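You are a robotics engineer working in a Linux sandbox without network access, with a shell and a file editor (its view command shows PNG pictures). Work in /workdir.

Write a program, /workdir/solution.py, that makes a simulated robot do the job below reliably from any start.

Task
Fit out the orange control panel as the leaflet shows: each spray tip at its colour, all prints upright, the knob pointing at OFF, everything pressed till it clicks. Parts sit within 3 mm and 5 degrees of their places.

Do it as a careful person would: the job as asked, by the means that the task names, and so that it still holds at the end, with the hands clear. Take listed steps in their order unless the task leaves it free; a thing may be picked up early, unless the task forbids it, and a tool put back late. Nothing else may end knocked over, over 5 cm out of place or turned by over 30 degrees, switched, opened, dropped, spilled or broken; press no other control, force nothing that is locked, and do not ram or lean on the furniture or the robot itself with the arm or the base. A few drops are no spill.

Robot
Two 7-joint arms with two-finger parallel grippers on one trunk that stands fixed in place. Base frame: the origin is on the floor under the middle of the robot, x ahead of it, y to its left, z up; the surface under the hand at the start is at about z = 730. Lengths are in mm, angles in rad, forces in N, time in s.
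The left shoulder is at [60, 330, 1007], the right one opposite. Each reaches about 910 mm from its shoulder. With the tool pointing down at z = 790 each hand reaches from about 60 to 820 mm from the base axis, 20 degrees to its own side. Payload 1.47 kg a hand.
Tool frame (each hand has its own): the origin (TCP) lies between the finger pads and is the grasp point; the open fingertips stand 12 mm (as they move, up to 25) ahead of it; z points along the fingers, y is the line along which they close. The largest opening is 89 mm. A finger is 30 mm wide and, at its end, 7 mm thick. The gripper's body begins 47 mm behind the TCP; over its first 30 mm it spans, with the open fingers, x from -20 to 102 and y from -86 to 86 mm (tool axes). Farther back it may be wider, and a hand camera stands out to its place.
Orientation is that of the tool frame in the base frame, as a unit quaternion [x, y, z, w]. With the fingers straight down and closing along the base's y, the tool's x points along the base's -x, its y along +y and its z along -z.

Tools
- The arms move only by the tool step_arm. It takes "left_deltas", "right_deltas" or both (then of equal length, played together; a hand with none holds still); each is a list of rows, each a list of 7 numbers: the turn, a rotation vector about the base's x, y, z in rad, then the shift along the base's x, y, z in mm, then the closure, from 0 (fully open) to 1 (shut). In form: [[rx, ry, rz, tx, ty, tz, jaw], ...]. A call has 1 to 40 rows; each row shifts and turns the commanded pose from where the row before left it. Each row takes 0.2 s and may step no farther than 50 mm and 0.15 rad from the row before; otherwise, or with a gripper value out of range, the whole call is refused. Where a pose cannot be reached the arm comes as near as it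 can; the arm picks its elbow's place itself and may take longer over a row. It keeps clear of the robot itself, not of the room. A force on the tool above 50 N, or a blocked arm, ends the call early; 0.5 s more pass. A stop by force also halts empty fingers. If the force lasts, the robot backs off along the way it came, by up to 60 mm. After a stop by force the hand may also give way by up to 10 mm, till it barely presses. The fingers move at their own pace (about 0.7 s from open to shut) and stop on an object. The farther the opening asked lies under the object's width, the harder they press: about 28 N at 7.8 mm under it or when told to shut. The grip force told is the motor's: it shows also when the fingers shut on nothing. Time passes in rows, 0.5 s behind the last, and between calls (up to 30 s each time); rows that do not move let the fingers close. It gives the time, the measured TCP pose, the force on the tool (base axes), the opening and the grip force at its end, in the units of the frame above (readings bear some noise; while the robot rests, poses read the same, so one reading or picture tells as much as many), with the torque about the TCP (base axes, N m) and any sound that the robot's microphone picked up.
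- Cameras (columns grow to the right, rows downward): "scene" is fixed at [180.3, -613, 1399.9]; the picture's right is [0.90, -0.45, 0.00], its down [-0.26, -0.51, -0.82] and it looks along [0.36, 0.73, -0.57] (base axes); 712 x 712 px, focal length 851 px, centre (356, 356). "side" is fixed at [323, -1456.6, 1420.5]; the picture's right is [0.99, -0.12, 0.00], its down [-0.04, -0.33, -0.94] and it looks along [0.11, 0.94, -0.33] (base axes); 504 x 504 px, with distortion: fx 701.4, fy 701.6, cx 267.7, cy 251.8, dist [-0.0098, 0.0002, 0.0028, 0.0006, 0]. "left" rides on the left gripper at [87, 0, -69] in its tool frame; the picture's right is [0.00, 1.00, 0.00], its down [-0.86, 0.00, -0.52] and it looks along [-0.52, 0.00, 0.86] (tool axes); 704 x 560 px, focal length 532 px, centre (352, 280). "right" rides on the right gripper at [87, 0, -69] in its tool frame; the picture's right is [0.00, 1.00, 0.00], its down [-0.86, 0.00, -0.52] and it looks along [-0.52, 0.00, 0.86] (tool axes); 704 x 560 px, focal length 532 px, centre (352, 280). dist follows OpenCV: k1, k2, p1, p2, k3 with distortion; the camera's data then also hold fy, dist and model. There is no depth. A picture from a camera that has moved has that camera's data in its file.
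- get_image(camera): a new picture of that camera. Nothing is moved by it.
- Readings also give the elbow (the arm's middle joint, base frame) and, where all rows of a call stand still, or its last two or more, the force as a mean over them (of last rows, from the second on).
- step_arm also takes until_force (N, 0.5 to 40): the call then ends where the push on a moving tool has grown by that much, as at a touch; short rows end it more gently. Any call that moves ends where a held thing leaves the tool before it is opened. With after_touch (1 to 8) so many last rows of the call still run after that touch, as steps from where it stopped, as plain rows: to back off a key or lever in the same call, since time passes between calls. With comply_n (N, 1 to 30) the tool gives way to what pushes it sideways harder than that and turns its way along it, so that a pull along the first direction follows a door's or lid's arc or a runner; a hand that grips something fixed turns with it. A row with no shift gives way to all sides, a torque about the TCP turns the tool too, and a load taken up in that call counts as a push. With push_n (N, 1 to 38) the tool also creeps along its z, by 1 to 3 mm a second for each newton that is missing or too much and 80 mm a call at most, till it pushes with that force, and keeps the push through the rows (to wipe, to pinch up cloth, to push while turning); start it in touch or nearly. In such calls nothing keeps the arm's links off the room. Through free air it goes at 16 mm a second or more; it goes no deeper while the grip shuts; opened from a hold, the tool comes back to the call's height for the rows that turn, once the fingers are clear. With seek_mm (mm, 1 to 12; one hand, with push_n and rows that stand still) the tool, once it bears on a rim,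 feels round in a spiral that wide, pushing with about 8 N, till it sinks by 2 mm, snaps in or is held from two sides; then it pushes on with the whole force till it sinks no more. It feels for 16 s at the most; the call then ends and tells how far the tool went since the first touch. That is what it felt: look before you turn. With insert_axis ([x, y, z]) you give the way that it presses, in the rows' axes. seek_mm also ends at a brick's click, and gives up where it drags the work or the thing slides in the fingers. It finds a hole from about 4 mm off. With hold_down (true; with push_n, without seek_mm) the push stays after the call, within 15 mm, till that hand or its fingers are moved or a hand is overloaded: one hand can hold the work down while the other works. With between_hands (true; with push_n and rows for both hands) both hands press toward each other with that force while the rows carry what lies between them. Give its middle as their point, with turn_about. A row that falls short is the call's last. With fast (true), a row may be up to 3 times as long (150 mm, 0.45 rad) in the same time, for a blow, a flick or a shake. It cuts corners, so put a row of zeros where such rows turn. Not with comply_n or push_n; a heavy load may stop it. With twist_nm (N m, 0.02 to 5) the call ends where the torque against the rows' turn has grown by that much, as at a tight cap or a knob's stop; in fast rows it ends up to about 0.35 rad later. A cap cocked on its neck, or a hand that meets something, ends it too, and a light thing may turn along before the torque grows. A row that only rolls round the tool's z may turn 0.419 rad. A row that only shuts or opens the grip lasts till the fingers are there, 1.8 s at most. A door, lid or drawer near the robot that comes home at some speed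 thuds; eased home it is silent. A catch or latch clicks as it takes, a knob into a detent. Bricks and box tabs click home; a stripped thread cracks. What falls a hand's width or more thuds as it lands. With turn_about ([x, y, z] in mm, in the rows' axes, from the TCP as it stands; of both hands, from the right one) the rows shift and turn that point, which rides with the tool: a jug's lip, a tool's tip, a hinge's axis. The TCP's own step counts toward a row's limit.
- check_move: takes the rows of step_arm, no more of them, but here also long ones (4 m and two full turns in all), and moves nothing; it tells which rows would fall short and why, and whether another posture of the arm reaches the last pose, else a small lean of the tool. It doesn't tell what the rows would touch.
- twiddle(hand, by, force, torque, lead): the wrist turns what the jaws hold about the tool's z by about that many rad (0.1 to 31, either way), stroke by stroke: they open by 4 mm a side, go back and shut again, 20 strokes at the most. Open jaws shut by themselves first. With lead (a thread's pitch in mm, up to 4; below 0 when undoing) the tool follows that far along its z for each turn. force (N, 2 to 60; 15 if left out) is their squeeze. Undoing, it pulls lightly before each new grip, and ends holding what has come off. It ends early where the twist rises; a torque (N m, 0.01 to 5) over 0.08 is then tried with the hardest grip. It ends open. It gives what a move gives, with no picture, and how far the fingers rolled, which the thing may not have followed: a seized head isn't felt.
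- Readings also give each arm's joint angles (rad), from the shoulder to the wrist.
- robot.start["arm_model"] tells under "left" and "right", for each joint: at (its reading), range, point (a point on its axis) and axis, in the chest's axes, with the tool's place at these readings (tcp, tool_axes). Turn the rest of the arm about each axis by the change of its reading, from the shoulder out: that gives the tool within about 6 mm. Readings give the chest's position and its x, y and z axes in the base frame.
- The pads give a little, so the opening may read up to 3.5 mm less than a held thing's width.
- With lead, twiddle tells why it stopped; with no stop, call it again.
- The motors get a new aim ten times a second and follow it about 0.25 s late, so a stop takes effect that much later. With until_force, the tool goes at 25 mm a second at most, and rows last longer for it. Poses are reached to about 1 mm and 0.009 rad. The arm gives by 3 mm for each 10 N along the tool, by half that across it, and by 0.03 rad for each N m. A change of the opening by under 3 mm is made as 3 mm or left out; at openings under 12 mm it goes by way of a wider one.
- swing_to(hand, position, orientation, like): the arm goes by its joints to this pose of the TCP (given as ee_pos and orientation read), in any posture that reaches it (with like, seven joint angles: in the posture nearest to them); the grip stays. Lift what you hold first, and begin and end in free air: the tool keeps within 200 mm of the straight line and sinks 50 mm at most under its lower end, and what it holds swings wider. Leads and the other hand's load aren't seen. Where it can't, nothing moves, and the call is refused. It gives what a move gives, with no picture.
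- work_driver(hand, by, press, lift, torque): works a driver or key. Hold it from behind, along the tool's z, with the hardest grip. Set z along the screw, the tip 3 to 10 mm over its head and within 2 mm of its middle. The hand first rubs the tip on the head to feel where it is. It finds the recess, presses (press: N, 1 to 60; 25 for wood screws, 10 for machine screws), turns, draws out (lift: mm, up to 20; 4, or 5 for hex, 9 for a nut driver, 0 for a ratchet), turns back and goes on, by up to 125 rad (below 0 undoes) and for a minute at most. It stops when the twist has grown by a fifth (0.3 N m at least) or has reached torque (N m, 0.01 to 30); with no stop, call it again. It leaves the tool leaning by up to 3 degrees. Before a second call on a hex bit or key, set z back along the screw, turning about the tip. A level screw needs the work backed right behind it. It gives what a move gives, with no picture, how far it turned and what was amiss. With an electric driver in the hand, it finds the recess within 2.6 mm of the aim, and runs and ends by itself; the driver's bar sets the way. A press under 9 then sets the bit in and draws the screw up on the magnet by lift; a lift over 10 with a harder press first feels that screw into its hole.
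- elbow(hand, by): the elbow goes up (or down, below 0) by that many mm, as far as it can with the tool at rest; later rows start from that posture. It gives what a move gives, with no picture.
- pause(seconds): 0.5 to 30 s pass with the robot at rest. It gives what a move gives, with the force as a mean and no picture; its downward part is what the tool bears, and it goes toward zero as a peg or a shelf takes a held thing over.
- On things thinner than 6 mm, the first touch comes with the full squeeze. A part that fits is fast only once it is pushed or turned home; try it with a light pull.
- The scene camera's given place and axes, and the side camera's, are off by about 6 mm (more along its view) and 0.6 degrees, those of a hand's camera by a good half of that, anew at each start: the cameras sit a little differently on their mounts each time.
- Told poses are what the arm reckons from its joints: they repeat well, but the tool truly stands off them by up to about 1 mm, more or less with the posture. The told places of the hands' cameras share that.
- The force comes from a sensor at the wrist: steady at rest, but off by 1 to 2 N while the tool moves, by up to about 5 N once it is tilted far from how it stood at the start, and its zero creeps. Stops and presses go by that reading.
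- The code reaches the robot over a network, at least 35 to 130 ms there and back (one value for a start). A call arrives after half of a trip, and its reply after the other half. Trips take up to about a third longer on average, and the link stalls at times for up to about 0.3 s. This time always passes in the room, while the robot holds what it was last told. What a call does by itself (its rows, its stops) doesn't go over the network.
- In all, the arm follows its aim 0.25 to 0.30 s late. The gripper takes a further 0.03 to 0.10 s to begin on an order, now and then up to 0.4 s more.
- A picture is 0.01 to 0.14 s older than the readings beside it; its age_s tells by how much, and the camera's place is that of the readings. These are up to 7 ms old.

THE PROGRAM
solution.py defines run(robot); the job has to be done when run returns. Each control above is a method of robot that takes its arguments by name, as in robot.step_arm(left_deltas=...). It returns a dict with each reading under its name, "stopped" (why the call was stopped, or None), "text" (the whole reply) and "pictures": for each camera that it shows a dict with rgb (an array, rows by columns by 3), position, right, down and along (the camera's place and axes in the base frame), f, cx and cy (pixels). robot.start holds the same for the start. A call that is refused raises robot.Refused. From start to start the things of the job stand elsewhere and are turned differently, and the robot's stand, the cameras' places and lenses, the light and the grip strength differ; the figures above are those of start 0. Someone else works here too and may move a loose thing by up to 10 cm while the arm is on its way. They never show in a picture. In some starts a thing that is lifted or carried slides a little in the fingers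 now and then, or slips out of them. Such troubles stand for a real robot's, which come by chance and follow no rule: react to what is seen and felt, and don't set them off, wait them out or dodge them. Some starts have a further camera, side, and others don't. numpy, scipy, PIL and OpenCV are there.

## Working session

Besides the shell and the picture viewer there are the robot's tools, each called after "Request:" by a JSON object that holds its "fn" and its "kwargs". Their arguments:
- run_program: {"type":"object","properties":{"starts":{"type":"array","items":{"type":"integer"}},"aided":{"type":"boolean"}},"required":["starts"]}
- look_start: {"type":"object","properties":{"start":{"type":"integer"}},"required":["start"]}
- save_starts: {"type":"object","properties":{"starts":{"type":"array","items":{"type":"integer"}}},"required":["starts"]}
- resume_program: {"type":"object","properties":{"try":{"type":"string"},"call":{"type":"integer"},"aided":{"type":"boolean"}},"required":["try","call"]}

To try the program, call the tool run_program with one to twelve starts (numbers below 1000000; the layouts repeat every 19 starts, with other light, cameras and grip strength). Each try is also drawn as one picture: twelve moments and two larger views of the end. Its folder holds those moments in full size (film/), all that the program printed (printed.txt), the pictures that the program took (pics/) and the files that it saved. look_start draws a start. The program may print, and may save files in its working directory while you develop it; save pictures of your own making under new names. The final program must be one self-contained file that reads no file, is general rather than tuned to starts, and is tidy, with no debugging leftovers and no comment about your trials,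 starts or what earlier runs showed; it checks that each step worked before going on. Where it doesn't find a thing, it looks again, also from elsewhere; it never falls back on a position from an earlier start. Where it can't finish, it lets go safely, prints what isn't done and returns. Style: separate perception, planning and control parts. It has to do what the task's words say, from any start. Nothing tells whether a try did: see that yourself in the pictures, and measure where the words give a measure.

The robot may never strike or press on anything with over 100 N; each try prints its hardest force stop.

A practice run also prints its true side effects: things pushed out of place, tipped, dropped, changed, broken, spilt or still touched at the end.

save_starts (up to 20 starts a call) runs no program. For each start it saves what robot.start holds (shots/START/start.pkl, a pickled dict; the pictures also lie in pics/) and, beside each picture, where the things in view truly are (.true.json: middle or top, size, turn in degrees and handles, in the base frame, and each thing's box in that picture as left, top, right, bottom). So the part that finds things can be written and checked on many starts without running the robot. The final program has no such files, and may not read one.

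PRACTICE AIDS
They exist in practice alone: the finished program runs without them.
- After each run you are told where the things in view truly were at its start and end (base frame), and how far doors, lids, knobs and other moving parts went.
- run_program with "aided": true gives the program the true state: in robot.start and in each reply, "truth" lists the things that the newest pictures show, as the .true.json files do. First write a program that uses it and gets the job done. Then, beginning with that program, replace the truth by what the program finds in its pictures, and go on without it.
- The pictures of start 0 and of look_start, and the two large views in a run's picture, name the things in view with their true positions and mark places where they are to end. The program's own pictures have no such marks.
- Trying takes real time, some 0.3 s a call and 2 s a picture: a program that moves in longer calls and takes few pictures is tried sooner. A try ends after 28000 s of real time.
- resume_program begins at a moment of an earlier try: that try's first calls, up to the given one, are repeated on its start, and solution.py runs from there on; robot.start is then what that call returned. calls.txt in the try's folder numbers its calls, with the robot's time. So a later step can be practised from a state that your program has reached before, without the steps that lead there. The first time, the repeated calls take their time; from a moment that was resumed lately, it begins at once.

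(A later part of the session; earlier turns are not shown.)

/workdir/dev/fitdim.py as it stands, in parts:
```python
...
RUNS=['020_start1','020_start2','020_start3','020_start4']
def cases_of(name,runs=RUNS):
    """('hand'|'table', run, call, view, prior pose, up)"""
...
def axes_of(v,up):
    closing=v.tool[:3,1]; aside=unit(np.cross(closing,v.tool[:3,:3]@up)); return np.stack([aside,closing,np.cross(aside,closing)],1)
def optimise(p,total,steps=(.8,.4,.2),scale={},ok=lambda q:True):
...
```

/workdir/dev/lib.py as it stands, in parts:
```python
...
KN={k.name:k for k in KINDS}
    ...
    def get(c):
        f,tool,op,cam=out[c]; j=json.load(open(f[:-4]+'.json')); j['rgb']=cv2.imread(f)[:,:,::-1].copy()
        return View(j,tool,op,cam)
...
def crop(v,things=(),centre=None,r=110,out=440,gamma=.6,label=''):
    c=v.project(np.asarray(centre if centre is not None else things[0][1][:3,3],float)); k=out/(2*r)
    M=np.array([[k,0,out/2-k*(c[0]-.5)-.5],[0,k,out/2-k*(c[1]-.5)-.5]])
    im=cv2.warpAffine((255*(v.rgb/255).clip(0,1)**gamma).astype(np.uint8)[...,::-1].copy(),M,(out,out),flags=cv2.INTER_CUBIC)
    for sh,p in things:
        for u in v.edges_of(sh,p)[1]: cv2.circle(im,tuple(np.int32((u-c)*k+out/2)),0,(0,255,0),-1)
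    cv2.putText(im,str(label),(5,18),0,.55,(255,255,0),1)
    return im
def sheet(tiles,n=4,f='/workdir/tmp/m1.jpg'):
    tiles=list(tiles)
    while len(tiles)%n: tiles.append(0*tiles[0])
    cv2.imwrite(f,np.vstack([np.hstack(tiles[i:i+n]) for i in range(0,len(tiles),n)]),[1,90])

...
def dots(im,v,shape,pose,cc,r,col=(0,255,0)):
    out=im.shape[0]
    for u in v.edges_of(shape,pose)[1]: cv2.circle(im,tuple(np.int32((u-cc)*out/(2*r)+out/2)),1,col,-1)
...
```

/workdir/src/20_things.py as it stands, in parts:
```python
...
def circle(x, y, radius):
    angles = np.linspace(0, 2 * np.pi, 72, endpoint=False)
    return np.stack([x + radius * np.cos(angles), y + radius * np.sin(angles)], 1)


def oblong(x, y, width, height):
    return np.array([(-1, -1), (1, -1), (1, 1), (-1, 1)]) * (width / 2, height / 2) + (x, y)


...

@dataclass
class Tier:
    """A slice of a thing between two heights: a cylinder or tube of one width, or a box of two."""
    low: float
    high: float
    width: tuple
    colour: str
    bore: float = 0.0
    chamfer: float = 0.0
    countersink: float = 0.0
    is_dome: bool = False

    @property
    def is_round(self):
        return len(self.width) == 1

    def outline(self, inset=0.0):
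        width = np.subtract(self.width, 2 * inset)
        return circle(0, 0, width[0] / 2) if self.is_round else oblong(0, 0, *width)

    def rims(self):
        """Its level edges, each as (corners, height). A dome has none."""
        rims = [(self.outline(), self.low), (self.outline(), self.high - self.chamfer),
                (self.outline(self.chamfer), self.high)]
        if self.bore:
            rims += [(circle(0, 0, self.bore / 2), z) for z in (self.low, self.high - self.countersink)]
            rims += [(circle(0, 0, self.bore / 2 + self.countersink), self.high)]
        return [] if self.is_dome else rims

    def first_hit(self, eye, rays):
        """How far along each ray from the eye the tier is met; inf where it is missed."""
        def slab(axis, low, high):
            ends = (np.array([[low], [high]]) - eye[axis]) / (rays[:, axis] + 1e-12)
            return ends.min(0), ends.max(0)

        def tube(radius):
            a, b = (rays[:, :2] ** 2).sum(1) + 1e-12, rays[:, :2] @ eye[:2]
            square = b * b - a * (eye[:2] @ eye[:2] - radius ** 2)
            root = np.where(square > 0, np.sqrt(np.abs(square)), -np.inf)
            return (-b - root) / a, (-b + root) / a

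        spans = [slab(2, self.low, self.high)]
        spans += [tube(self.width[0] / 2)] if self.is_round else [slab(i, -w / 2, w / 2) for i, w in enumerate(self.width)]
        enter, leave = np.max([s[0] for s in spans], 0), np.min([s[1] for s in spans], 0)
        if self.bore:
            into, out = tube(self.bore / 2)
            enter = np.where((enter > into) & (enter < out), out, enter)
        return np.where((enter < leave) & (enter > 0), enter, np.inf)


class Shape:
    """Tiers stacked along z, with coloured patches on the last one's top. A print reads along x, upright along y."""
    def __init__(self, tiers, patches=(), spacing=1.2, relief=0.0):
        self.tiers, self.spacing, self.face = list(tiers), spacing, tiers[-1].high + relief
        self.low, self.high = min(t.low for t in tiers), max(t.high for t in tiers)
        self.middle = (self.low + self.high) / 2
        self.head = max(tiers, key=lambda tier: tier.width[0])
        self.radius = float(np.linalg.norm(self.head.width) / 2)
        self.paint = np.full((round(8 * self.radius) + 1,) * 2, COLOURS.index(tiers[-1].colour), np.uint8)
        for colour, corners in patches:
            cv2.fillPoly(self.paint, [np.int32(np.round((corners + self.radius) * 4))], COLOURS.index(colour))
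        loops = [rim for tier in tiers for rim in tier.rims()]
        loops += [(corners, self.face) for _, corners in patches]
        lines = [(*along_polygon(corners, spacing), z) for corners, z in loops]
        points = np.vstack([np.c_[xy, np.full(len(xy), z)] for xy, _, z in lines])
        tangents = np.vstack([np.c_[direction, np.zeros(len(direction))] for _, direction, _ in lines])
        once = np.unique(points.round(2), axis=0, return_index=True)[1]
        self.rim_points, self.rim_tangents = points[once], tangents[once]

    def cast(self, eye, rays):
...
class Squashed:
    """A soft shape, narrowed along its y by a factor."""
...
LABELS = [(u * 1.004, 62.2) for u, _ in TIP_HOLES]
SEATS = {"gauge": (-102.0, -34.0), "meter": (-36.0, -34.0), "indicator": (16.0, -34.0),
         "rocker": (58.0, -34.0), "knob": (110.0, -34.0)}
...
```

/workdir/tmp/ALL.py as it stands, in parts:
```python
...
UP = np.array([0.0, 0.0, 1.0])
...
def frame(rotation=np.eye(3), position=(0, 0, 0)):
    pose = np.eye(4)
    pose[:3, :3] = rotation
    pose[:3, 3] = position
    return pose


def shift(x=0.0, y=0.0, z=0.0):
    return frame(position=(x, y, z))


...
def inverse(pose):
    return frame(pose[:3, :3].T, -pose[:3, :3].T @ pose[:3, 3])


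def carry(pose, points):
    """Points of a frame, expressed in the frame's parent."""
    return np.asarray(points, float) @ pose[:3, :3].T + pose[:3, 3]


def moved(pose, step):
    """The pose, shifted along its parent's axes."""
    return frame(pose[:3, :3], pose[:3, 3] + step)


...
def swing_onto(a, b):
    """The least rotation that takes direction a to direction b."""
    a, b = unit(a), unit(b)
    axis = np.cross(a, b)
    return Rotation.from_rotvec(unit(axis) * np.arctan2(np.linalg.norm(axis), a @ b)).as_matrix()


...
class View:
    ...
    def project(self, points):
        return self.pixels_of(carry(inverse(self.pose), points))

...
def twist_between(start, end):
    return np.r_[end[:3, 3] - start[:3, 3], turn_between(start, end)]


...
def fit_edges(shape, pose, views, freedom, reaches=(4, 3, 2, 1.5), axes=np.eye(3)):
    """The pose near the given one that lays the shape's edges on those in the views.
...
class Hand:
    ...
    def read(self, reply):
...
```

View /workdir/tmp/m1.jpg

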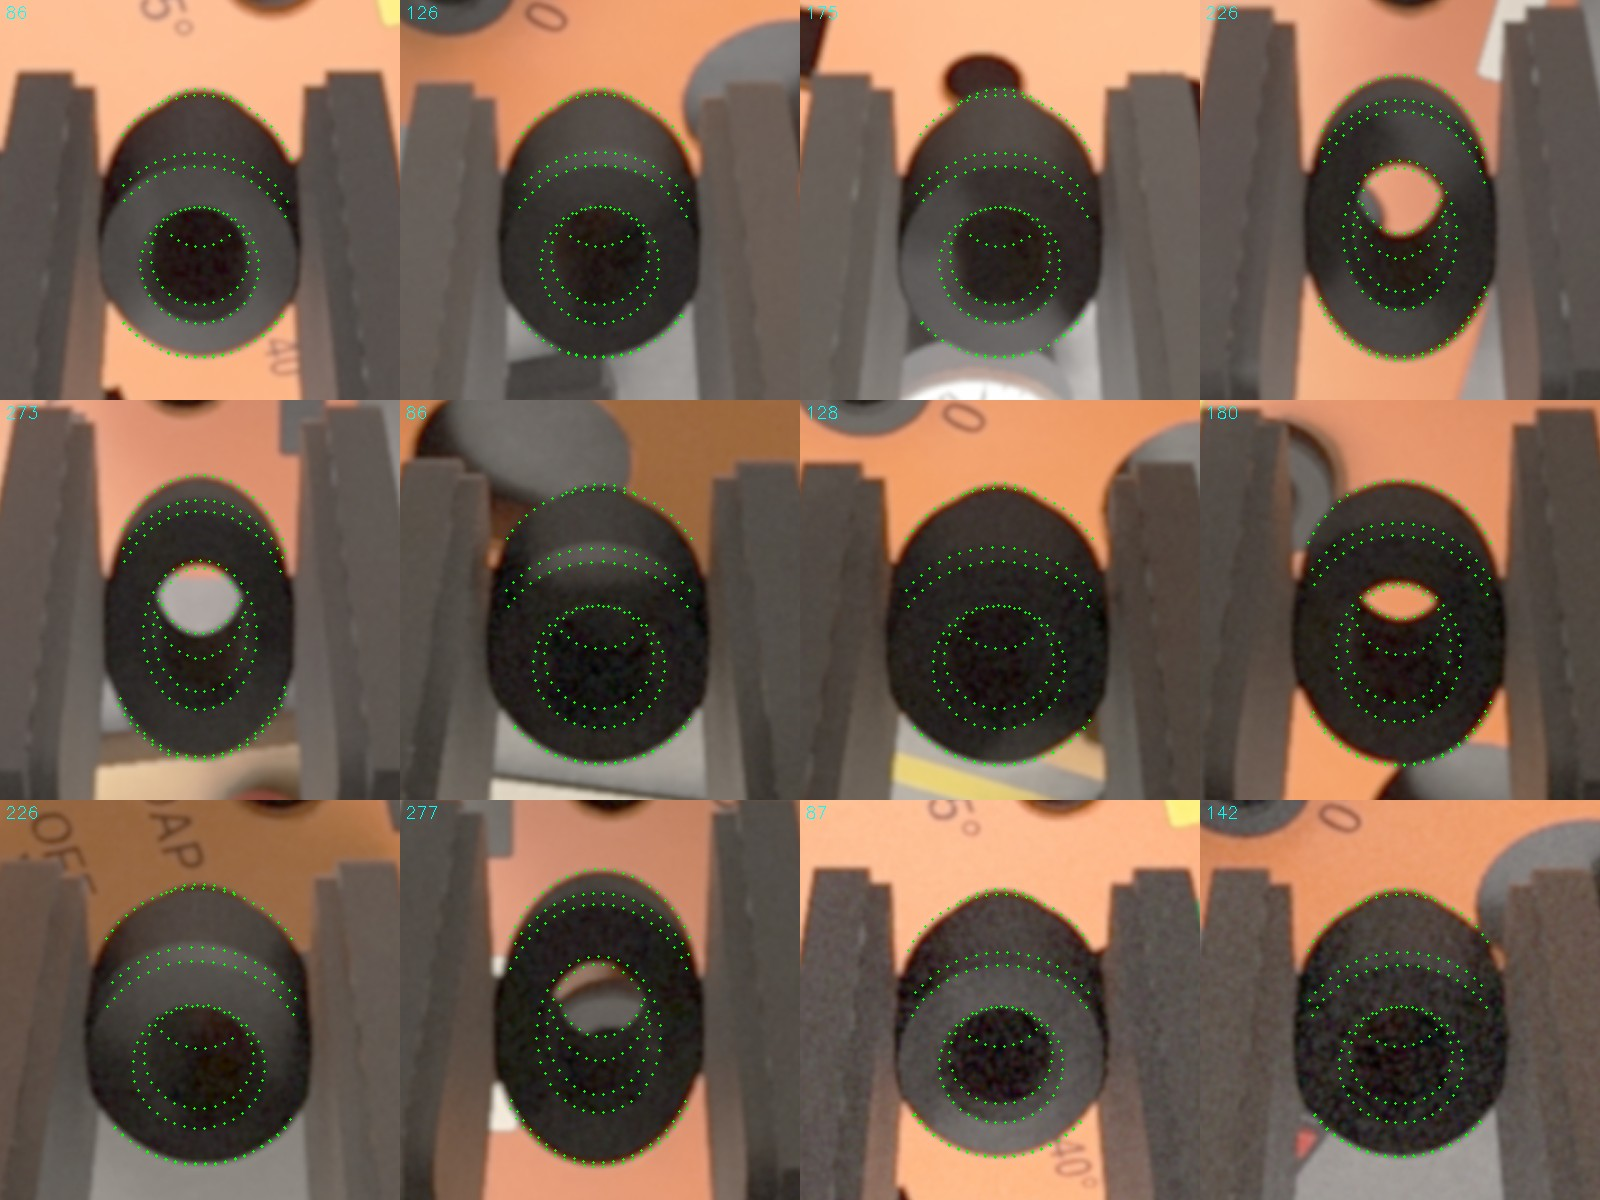

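```bash
cd /workdir && cat >> dev/fitdim.py <<'E'
def picks_of(name,runs=RUNS):
    """pairs of the last look on the table and the first look in hand, for standing parts"""
    f=f'/workdir/tmp/picks_{name}.pkl'
    C=cases_of(name,runs); out=[]
    for a,b in zip(C,C[1:]):
        if a[0]=='table' and b[0]=='hand' and a[4][2,2]>.95: out.append((a,b))
    return out
def pair_fits(sh,P,held=lambda sh,v:sh,spin=.01):
    out=[]
    for (_,run,c,v,old,_),(_,_,c2,w,pose,up) in P:
        q=frame(swing_onto(old[:3,2],UP)@old[:3,:3],old[:3,3]); q[2,3]=730-sh.low+(4 if old[2,3]-730>19 and False else 0)
        a=fit_edges(sh,q,[v],(3,3,.3,.004,.004,.05),(4,2,1.5))
        d=inverse(old)@a.pose; prior=pose@shift(*d[:3,3]); dy=(inverse(w.tool)@prior)[1,3]; prior=moved(prior,-dy*w.tool[:3,1])
        b=fit_edges(held(sh,w),prior,[w],(1.5,.3,.4,.005,.01,spin),(6,4,2,1.5),axes_of(w,up))
        out.append((a,b,np.kron(np.eye(2),axes_of(w,up)).T@twist_between(prior,b.pose)*(1,1,1,57,57,57),a.pose[2,3]-q[2,3]))
    return out
def report(sh,P,held=lambda sh,v:sh,r=80,n=6,spin=.01):
    F=pair_fits(sh,P,held,spin); T=[]
    for ((_,run,c,v,_,_),(_,_,c2,w,_,_)),(a,b,t,dz) in zip(P,F):
        print(run,c,c2,'%.2f %.2f'%(a.support,b.support),t,'%.2f'%dz)
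        if len(T)<2*n:
            for vv,f,s,cc in ((v,a,sh,c),(w,b,held(sh,w),c2)):
                cen=carry(f.pose,(0,0,2)); im=crop(vv,[],cen,r=r,out=400,gamma=.45,label=cc); dots(im,vv,s,f.pose,vv.project(cen),r); T.append(im)
    print('mean',np.mean([f[2] for f in F],0),'sd',np.std([f[2] for f in F],0))
    sheet(T,4)
def merit(sh,P,held=lambda sh,v:sh,spin=.01):
    return np.mean([(a.support+b.support)/2-.02*np.sum(t[:3]**2)-.05*dz**2 for a,b,t,dz in pair_fits(sh,P,held,spin)])
E
cat > tmp/e2.py <<'E'
exec(open('dev/fitdim.py').read())
P=picks_of('grommet'); print(len(P))
def mk(p):
    return Shape([Tier(-p['L'],0,(p['d'],),'black',p['b']),Tier(0,p['T']-p['L'],(p['D'],),'black',p['b'],p['ch'],p['cs'])])
def held(p): return lambda sh,v: Squashed(sh,min(1,(v.opening+p['e'])/26))
for L,T in ((6,15),(7,15)):
    p=dict(L=L,d=17.6,b=12.3,T=T,D=26,ch=1.,cs=1.2,e=0)
    p=optimise(p,lambda p:merit(mk(p),P,held(p)),(.4,.2,.2))
report(mk(p),P,held(p))
E
time python3 tmp/e2.py
```

```text
20
0.543
0.577 {'L': 6.8, 'd': 16.8, 'b': 12.3, 'T': 15, 'D': 26, 'ch': 1.0, 'cs': 1.2, 'e': 0}
0.578 {'L': 6.8, 'd': 16.6, 'b': 12.3, 'T': 15, 'D': 26, 'ch': 1.0, 'cs': 1.2, 'e': 0}
0.578 {'L': 6.8, 'd': 16.6, 'b': 12.3, 'T': 15, 'D': 26, 'ch': 1.0, 'cs': 1.2, 'e': 0}
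0.568
0.579 {'L': 7, 'd': 16.4, 'b': 12.3, 'T': 15, 'D': 26, 'ch': 1.0, 'cs': 1.2, 'e': 0}
0.580 {'L': 7, 'd': 16.4, 'b': 12.3, 'T': 15.2, 'D': 26, 'ch': 1.0, 'cs': 1.2, 'e': 0}
0.580 {'L': 7, 'd': 16.4, 'b': 12.3, 'T': 15.2, 'D': 26, 'ch': 1.0, 'cs': 1.2, 'e': 0}
020_start1 73 86 0.66 0.66 [ 1.07 -0.39  0.19  0.12  0.06  0.49] -0.03
020_start1 117 126 0.65 0.53 [ 0.23 -0.37 -0.23 -0.02  0.08 -0.06] -0.06
020_start1 161 175 0.67 0.57 [ 1.13 -0.38  0.06  0.02 -0.02  0.  ] -0.02
020_start1 214 226 0.57 0.49 [ 0.36 -0.35  0.06  0.   -0.6   0.29] -0.11
020_start1 260 273 0.56 0.47 [ 0.81 -0.32 -0.02 -0.   -0.46  0.26] -0.08
020_start2 71 86 0.55 0.49 [ 0.58 -0.06  0.23  0.01 -0.39  0.17] -0.08
020_start2 119 128 0.56 0.45 [ 1.26 -0.08 -0.08 -0.01  0.01  0.05] -0.03
020_start2 166 180 0.59 0.45 [ 0.27 -0.16 -0.09 -0.01 -0.18  0.2 ] -0.06
020_start2 213 226 0.58 0.56 [ 0.55 -0.12  0.25  0.07 -0.06  0.3 ] 0.01
020_start2 261 277 0.60 0.43 [-0.06  0.    0.05 -0.   -0.54 -0.22] 0.03
020_start3 74 87 0.62 0.73 [ 0.81  0.02  0.04  0.01  0.07 -0.21] -0.11
020_start3 125 142 0.74 0.56 [0.11 0.09 0.02 0.02 0.09 0.14] 0.02
020_start3 176 190 0.70 0.56 [ 0.02 -0.04  0.15  0.02 -0.03 -0.14] 0.04
020_start3 225 239 0.64 0.56 [-0.08  0.02  0.04 -0.02 -0.32  0.11] -0.11
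020_start3 272 282 0.69 0.64 [ 0.99  0.05  0.04 -0.04 -0.18 -0.19] 0.06
020_start4 74 85 0.61 0.72 [ 0.38 -0.06  0.15  0.02 -0.44  0.07] 0.03
020_start4 118 128 0.66 0.57 [ 0.88 -0.09  0.06 -0.03  0.08 -0.1 ] 0.07
020_start4 163 178 0.68 0.59 [ 0.24 -0.13  0.14  0.06 -0.31  0.23] 0.07
020_start4 212 222 0.55 0.41 [ 0.33  0.08  0.18  0.02 -0.21 -0.09] -0.06
020_start4 259 269 0.71 0.60 [ 0.81 -0.11 -0.12  0.06  0.09  0.2 ] 0.09
mean [ 0.53 -0.12  0.06  0.01 -0.16  0.08] sd [0.4  0.16 0.12 0.04 0.23 0.19]
real	0m41.415s
user	0m40.783s
sys	0m0.757s
```

View /workdir/tmp/m1.jpg

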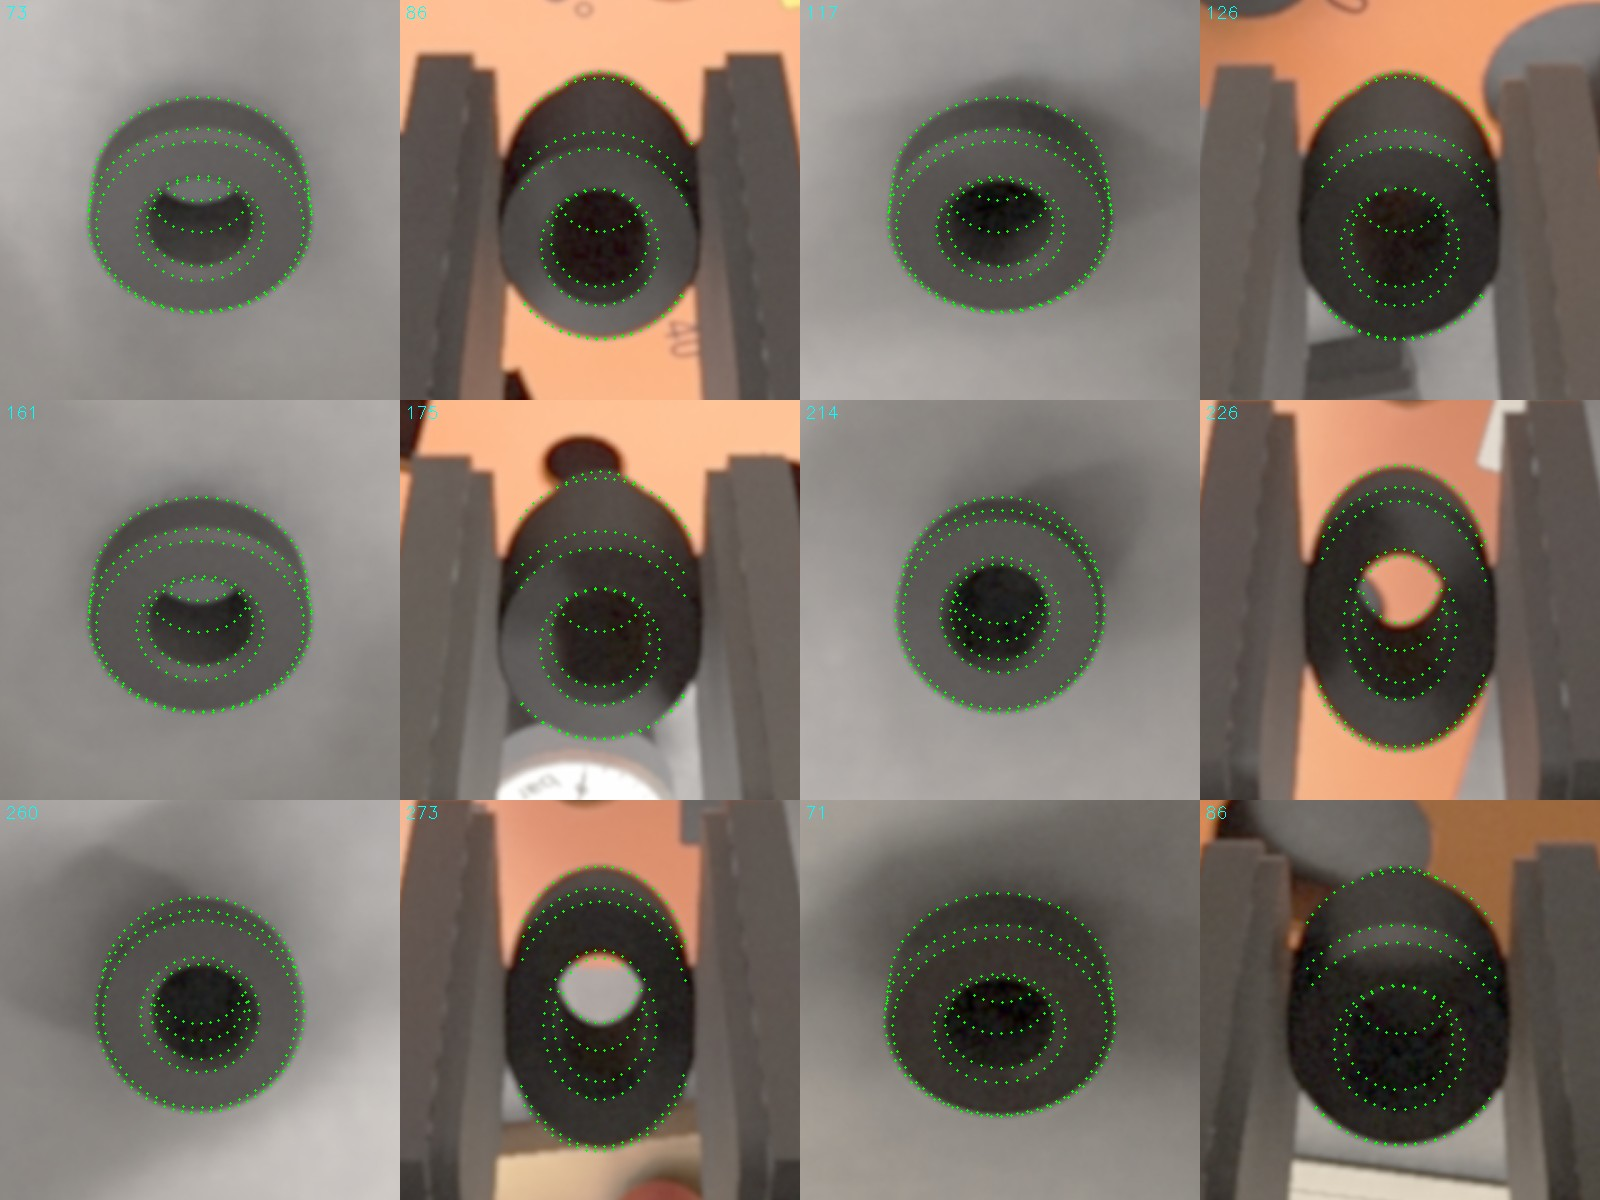

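```bash
cd /workdir && python3 - <<'E'
s=open('src/20_things.py').read()
old=s[s.index('@dataclass\nclass Tier'):s.index('    def first_hit')]
new='''@dataclass
class Tier:
    """A slice of a thing between two heights: a cylinder or tube of one width, or a box of two.

    Its top edge may have a chamfer, its bottom edge a lead-in and its bore a countersink.
    """
    low: float
    high: float
    width: tuple
    colour: str
    bore: float = 0.0
    chamfer: float = 0.0
    lead: float = 0.0
    countersink: float = 0.0
    is_dome: bool = False

    @property
    def is_round(self):
        return len(self.width) == 1

    def outline(self, inset=0.0):
        width = np.subtract(self.width, 2 * inset)
        return circle(0, 0, width[0] / 2) if self.is_round else oblong(0, 0, *width)

    def rims(self):
        """Its level edges, each as (corners, height). A dome has none."""
        rims = {(self.lead, self.low), (0, self.low + self.lead), (0, self.high - self.chamfer), (self.chamfer, self.high)}
        if self.bore:
            wall = (self.width[0] - self.bore) / 2
            rims |= {(wall, self.low), (wall, self.high - self.countersink), (wall - self.countersink, self.high)}
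        return [(self.outline(inset), z) for inset, z in sorted(rims) if not self.is_dome]

'''
s=s.replace(old,new)
s=s.replace('''        once = np.unique(points.round(2), axis=0, return_index=True)[1]
        self.rim_points, self.rim_tangents = points[once], tangents[once]
''','''        _, first, count = np.unique(points.round(2), axis=0, return_index=True, return_counts=True)
        self.rim_points, self.rim_tangents = points[first[count == 1]], tangents[first[count == 1]]
''')
open('src/20_things.py','w').write(s)
E
cat > tmp/e3.py <<'E'
exec(open('dev/fitdim.py').read())
name=sys.argv[1]
P=picks_of(name,RUNS+['018']); print(len(P))
spin=.01; r=80
if name=='gauge':
    r=130
    def mk(p): return Shape([Tier(-p['L'],0,(p['d'],),'black',lead=p['ld']),Tier(0,p['T']-p['L'],(p['D'],),'steel',p['b'],p['ch']),Tier(0,p['T']-p['L']-p['sink'],(p['b'],),'white')],[('black',circle(0,0,p['hub']))],relief=p['rel'])
    p=dict(L=16,d=42,ld=1,T=27,D=50,b=45,ch=1.5,sink=1,hub=2,rel=.4)
if name=='meter':
    r=130
    def mk(p): return Shape([Tier(-p['L'],0,(p['d1'],p['d2']),'black',lead=p['ld']),Tier(0,p['T']-p['L'],(p['D1'],p['D2']),'black',0,p['ch'])],[('display',oblong(0,p['y'],p['w'],p['h']))],relief=p['rel'])
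    p=dict(L=16,d1=40,d2=20,ld=1,T=25,D1=46,D2=26,ch=.8,y=2.5,w=36.3,h=11.3,rel=0.)
if name=='rocker':
    r=110
    def mk(p): return Shape([Tier(-p['L'],0,(p['d1'],p['d2']),'black',lead=p['ld']),Tier(0,p['T']-p['L'],(p['D1'],p['D2']),'black',0,p['ch']),Tier(p['T']-p['L'],p['T2']-p['L'],(p['w'],p['h']),'red')])
    p=dict(L=16,d1=18,d2=26,ld=1,T=24,D1=24,D2=32,ch=.8,w=16,h=24,T2=26.6)
if name=='knob':
    spin=.1
    def mk(p): return Shape([Tier(0,p['H'],(p['D'],),'black',0,p['ch'],p['ld'])],[('white',np.array([(-p['w'],p['y0']),(p['w'],p['y0']),(0,p['y1'])]))],relief=p['rel'])
    p=dict(H=18.1,D=31.8,ch=1,ld=0,w=3.9,y0=0,y1=15,rel=.6)
if name=='indicator':
    def mk(p): return Shape([Tier(-p['L'],0,(p['d'],),'black',lead=p['ld']),Tier(0,p['T']-p['L'],(p['D'],),'steel',0,p['ch']),Tier(p['T']-p['L'],p['T2']-p['L'],(p['w'],),'blue'),Tier(p['T2']-p['L'],27-p['L'],(9,),'blue',is_dome=True)])
    p=dict(L=12,d=16,ld=.8,T=20.6,D=22,ch=.8,w=16.4,T2=23.5)
print('old',merit(KN[name].shape,P,spin=spin))
p=optimise(p,lambda p:merit(mk(p),P,spin=spin),(.4,.4,.2,.2),ok=lambda q:min(q.get(k,0) for k in('ld','ch','rel','sink'))>=0)
report(mk(p),P,r=r,n=4,spin=spin)
os.rename('tmp/m1.jpg',f'tmp/m_{name}.jpg')
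E
(python3 tmp/e3.py gauge; python3 tmp/e3.py rocker; python3 tmp/e3.py knob) > tmp/o1.txt 2>&1 & (python3 tmp/e3.py meter; python3 tmp/e3.py indicator) > tmp/o2.txt 2>&1; wait; cat tmp/o1.txt tmp/o2.txt
```

```text
3
old 0.46382968075435765
0.438
0.597 {'L': 16, 'd': 42.4, 'ld': 0.2, 'T': 27, 'D': 51.2, 'b': 45, 'ch': 1.5, 'sink': 2.2, 'hub': 2, 'rel': 0.4}
0.609 {'L': 16.4, 'd': 42.0, 'ld': 0.2, 'T': 27, 'D': 51.2, 'b': 45, 'ch': 1.5, 'sink': 2.2, 'hub': 2, 'rel': 0.4}
0.618 {'L': 16.4, 'd': 42.0, 'ld': 0.2, 'T': 27, 'D': 51.2, 'b': 45, 'ch': 1.3, 'sink': 2.2, 'hub': 2.2, 'rel': 0.4}
0.639 {'L': 16.4, 'd': 42.0, 'ld': 0.2, 'T': 27, 'D': 51.0, 'b': 45, 'ch': 1.3, 'sink': 2.2, 'hub': 2.2, 'rel': 0.6}
020_start1 367 377 0.64 0.64 [ 0.57 -0.36  0.38 -0.19  0.15  0.  ] -0.41
020_start2 362 376 0.57 0.64 [ 0.33 -0.04  0.15  0.01 -0.58  0.02] -0.31
020_start3 359 369 0.68 0.78 [-1.12  0.    0.5  -0.04 -0.63  0.  ] -0.12
mean [-0.07 -0.13  0.35 -0.07 -0.35  0.01] sd [0.74 0.16 0.14 0.08 0.36 0.01]
2
old 0.5285016386881614
0.517
0.596 {'L': 16, 'd1': 18.8, 'd2': 25.6, 'ld': 1, 'T': 24.4, 'D1': 23.6, 'D2': 31.6, 'ch': 0.8, 'w': 16, 'h': 24, 'T2': 27.0}
0.602 {'L': 16.8, 'd1': 18.8, 'd2': 25.6, 'ld': 1, 'T': 24.4, 'D1': 23.6, 'D2': 31.6, 'ch': 0.8, 'w': 16, 'h': 24, 'T2': 27.0}
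0.619 {'L': 16.8, 'd1': 18.6, 'd2': 25.4, 'ld': 1, 'T': 24.4, 'D1': 23.6, 'D2': 31.6, 'ch': 0.6, 'w': 16.2, 'h': 24, 'T2': 27.0}
0.628 {'L': 16.8, 'd1': 18.2, 'd2': 25.4, 'ld': 1, 'T': 24.4, 'D1': 23.6, 'D2': 31.6, 'ch': 0.6, 'w': 16.4, 'h': 24, 'T2': 27.0}
020_start2 411 421 0.60 0.72 [ 1.43 -0.18  0.29  0.09 -0.36 -0.18] -0.02
020_start3 412 422 0.64 0.64 [ 0.08 -0.19  0.11 -0.02 -0.37  0.24] -0.02
mean [ 0.76 -0.19  0.2   0.04 -0.36  0.03] sd [0.67 0.01 0.09 0.05 0.   0.21]
Traceback (most recent call last):
  File "/workdir/tmp/e3.py", line 3, in <module>
    P=picks_of(name,RUNS+['018']); print(len(P))
  File "<string>", line 38, in picks_of
  File "<string>", line 18, in cases_of
AttributeError: 'NoneType' object has no attribute 'pose'
3
old 0.6649555668935271
0.620
0.666 {'L': 16, 'd1': 39.2, 'd2': 20.4, 'ld': 1.4, 'T': 25, 'D1': 45.6, 'D2': 26, 'ch': 0.8, 'y': 2.5, 'w': 36.3, 'h': 11.7, 'rel': 0.0}
0.669 {'L': 16, 'd1': 39.2, 'd2': 20.4, 'ld': 1.4, 'T': 25, 'D1': 45.6, 'D2': 26.4, 'ch': 0.8, 'y': 2.5, 'w': 36.3, 'h': 11.7, 'rel': 0.0}
0.682 {'L': 16.4, 'd1': 39.2, 'd2': 20.4, 'ld': 1.4, 'T': 25, 'D1': 45.8, 'D2': 26.4, 'ch': 0.8, 'y': 2.5, 'w': 36.3, 'h': 11.7, 'rel': 0.2}
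0.682 {'L': 16.4, 'd1': 39.2, 'd2': 20.4, 'ld': 1.4, 'T': 25, 'D1': 45.8, 'D2': 26.4, 'ch': 0.8, 'y': 2.5, 'w': 36.3, 'h': 11.7, 'rel': 0.2}
020_start1 311 323 0.60 0.56 [ 0.5  -0.5  -0.38  0.03 -1.22  0.42] -0.15
020_start2 310 319 0.66 0.77 [ 0.01 -0.12 -0.01  0.01  0.62 -0.29] 0.04
020_start3 317 332 0.76 0.77 [-0.18  0.03  0.5  -0.07  0.53  0.07] 0.01
mean [ 0.11 -0.2   0.04 -0.01 -0.02  0.06] sd [0.29 0.22 0.36 0.04 0.85 0.29]
2
old 0.5893676836163475
0.587
0.640 {'L': 11.6, 'd': 16, 'ld': 0.4, 'T': 21.0, 'D': 22, 'ch': 0.8, 'w': 16.4, 'T2': 23.1}
0.642 {'L': 11.6, 'd': 15.6, 'ld': 0.4, 'T': 21.0, 'D': 22, 'ch': 0.8, 'w': 16.4, 'T2': 23.1}
0.660 {'L': 11.6, 'd': 15.8, 'ld': 0.4, 'T': 21.0, 'D': 22, 'ch': 1.0, 'w': 16.4, 'T2': 23.1}
0.660 {'L': 11.6, 'd': 15.8, 'ld': 0.4, 'T': 21.0, 'D': 22, 'ch': 1.0, 'w': 16.4, 'T2': 23.1}
020_start2 502 513 0.60 0.68 [ 0.44 -0.08 -0.25 -0.01 -0.27 -0.  ] 0.12
020_start3 514 526 0.65 0.73 [-0.2  -0.   -0.35  0.05 -0.28  0.  ] 0.04
mean [ 0.12 -0.04 -0.3   0.02 -0.27  0.  ] sd [0.32 0.04 0.05 0.03 0.   0.  ]
```

View /workdir/tmp/m_gauge.jpg

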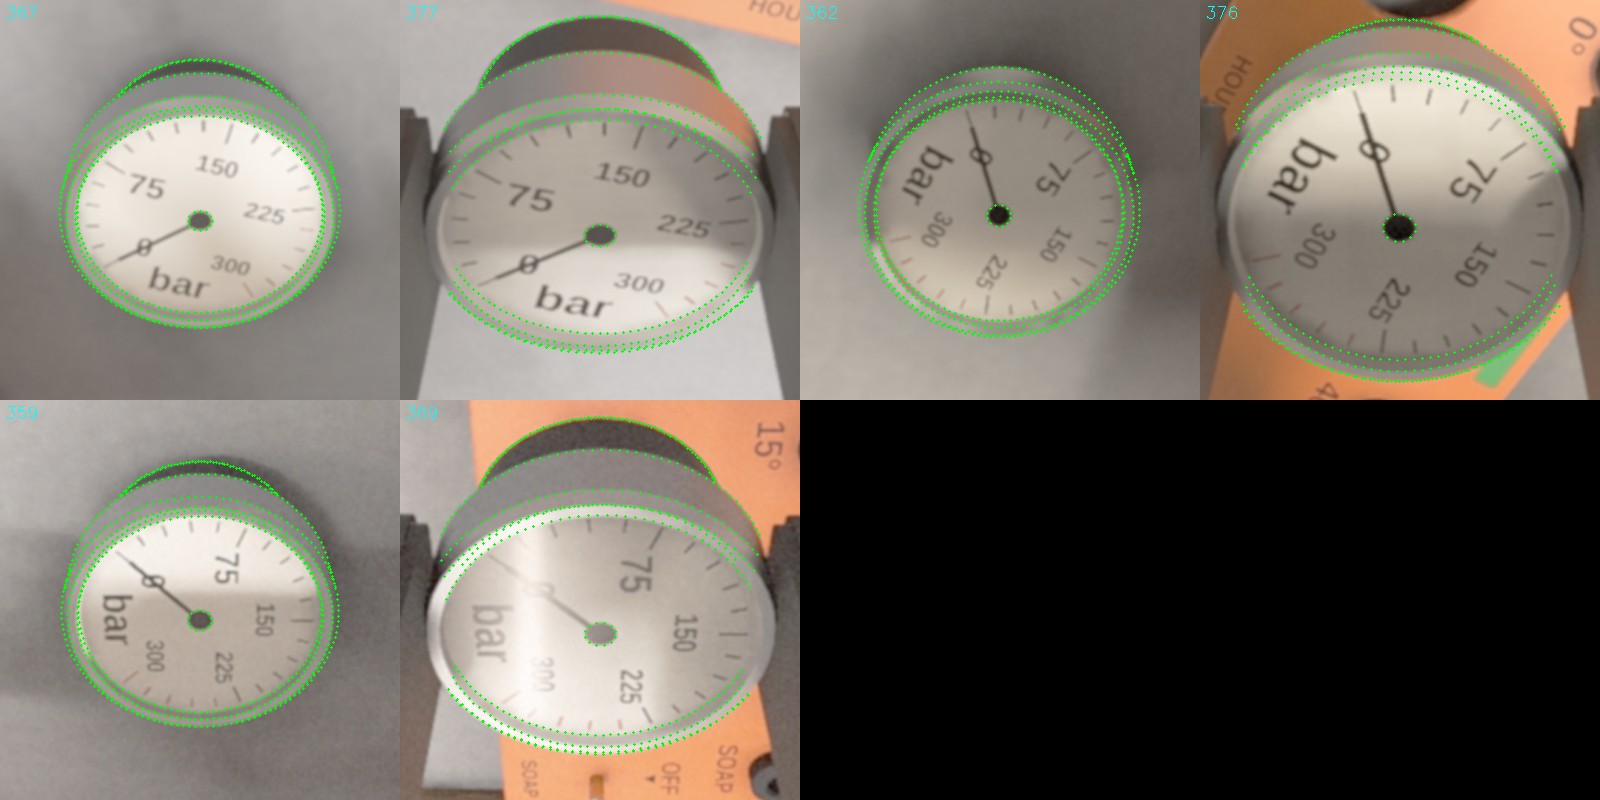

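```bash
cd /workdir && cat > tmp/e4.py <<'E'
exec(open('dev/fitdim.py').read())
P=picks_of('gauge')
def mk(p): return Shape([Tier(-p['L'],0,(p['d'],),'black',lead=p['ld']),Tier(0,p['T']-p['L'],(50,),'steel',p['b'],p['ch']),Tier(0,p['T']-p['L']-p['sink'],(p['b'],),'white')],[('black',circle(0,0,2.15))],relief=p['rel'])
best=[]
for T,L,ch,sink,b in ((26.6,16,1.0,1.6,45),(26,16,1.5,1.2,44),(27,16,1.5,2,44.4),(26,16,2,1,46)):
    p=dict(L=L,d=42,ld=0.,T=T,b=b,ch=ch,sink=sink,rel=.5)
    p=optimise(p,lambda p:merit(mk(p),P),(.4,.2,.2),ok=lambda q:min(q.get(k,0) for k in('ld','ch','rel','sink'))>=0 and q['ld']==0)
    best.append((merit(mk(p),P),p))
p=max(best,key=lambda x:x[0])[1]
report(mk(p),P,r=130,n=4)
T=[]
for (_,run,c,v,_,_),(_,_,c2,w,pose,_) in P: T.append(crop(w,[],carry(pose,(0,0,2)),r=130,out=660,gamma=.7))
sheet(T,3)
E
python3 tmp/e4.py; sed -i 's/RUNS+\[.018.\]/RUNS/' tmp/e3.py; python3 tmp/e3.py knob 2>&1 | tail -6; python3 tmp/e4.py >/dev/null
```

```text
0.462
0.571 {'L': 14.8, 'd': 42, 'ld': 0.0, 'T': 27.0, 'b': 45, 'ch': 0.6, 'sink': 2.0, 'rel': 0.5}
0.636 {'L': 15.2, 'd': 41.2, 'ld': 0.0, 'T': 27.0, 'b': 45.2, 'ch': 0.8, 'sink': 2.2, 'rel': 0.5}
0.644 {'L': 15.2, 'd': 41.4, 'ld': 0.0, 'T': 27.0, 'b': 45.0, 'ch': 0.8, 'sink': 2.2, 'rel': 0.5}
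0.451
0.515 {'L': 15.2, 'd': 41.6, 'ld': 0.0, 'T': 26, 'b': 44, 'ch': 1.1, 'sink': 0.4, 'rel': 0.1}
0.551 {'L': 15.6, 'd': 41.2, 'ld': 0.0, 'T': 26, 'b': 44, 'ch': 1.3, 'sink': 0.2, 'rel': 0.1}
0.560 {'L': 15.6, 'd': 40.6, 'ld': 0.0, 'T': 26, 'b': 44, 'ch': 1.3, 'sink': 0.2, 'rel': 0.1}
0.476
0.559 {'L': 15.6, 'd': 41.2, 'ld': 0.0, 'T': 27, 'b': 44.4, 'ch': 0.7, 'sink': 2, 'rel': 0.5}
0.638 {'L': 15.4, 'd': 41.2, 'ld': 0.0, 'T': 27, 'b': 44.8, 'ch': 0.9, 'sink': 2.2, 'rel': 0.5}
0.640 {'L': 15.4, 'd': 41.2, 'ld': 0.0, 'T': 27.2, 'b': 44.8, 'ch': 0.9, 'sink': 2.2, 'rel': 0.5}
0.345
0.407 {'L': 16.8, 'd': 42.4, 'ld': 0.0, 'T': 27.6, 'b': 46, 'ch': 2, 'sink': 1.4, 'rel': 0.1}
0.445 {'L': 15.6, 'd': 42.2, 'ld': 0.0, 'T': 27.6, 'b': 46, 'ch': 2, 'sink': 1.8, 'rel': 0.1}
0.467 {'L': 15.6, 'd': 42.2, 'ld': 0.0, 'T': 27.6, 'b': 46, 'ch': 2.4, 'sink': 2.0, 'rel': 0.1}
020_start1 367 377 0.65 0.60 [ 0.44 -0.35  0.45 -0.18  0.58 -0.  ] -0.23
020_start2 362 376 0.58 0.65 [ 0.22 -0.02  0.28  0.07 -0.15  0.02] -0.02
020_start3 359 369 0.72 0.77 [-1.23  0.    0.53 -0.02 -0.29 -0.01] 0.10
mean [-0.19 -0.12  0.42 -0.05  0.05  0.  ] sd [0.74 0.16 0.11 0.1  0.38 0.01]
0.667 {'H': 18.5, 'D': 31.4, 'ch': 1, 'ld': 0, 'w': 3.9, 'y0': 0, 'y1': 15, 'rel': 0.6}
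0.672 {'H': 18.3, 'D': 31.4, 'ch': 1, 'ld': 0, 'w': 3.9, 'y0': 0, 'y1': 15.2, 'rel': 0.6}
0.672 {'H': 18.3, 'D': 31.4, 'ch': 1, 'ld': 0, 'w': 3.9, 'y0': 0, 'y1': 15.2, 'rel': 0.6}
020_start2 551 565 0.59 0.68 [ 0.16 -0.09  0.34 -0.06 -0.18  0.44] -0.07
020_start3 565 576 0.67 0.76 [ 0.11  0.    0.16  0.1  -0.65 -1.43] 0.05
mean [ 0.13 -0.04  0.25  0.02 -0.41 -0.5 ] sd [0.02 0.05 0.09 0.08 0.23 0.94]
```

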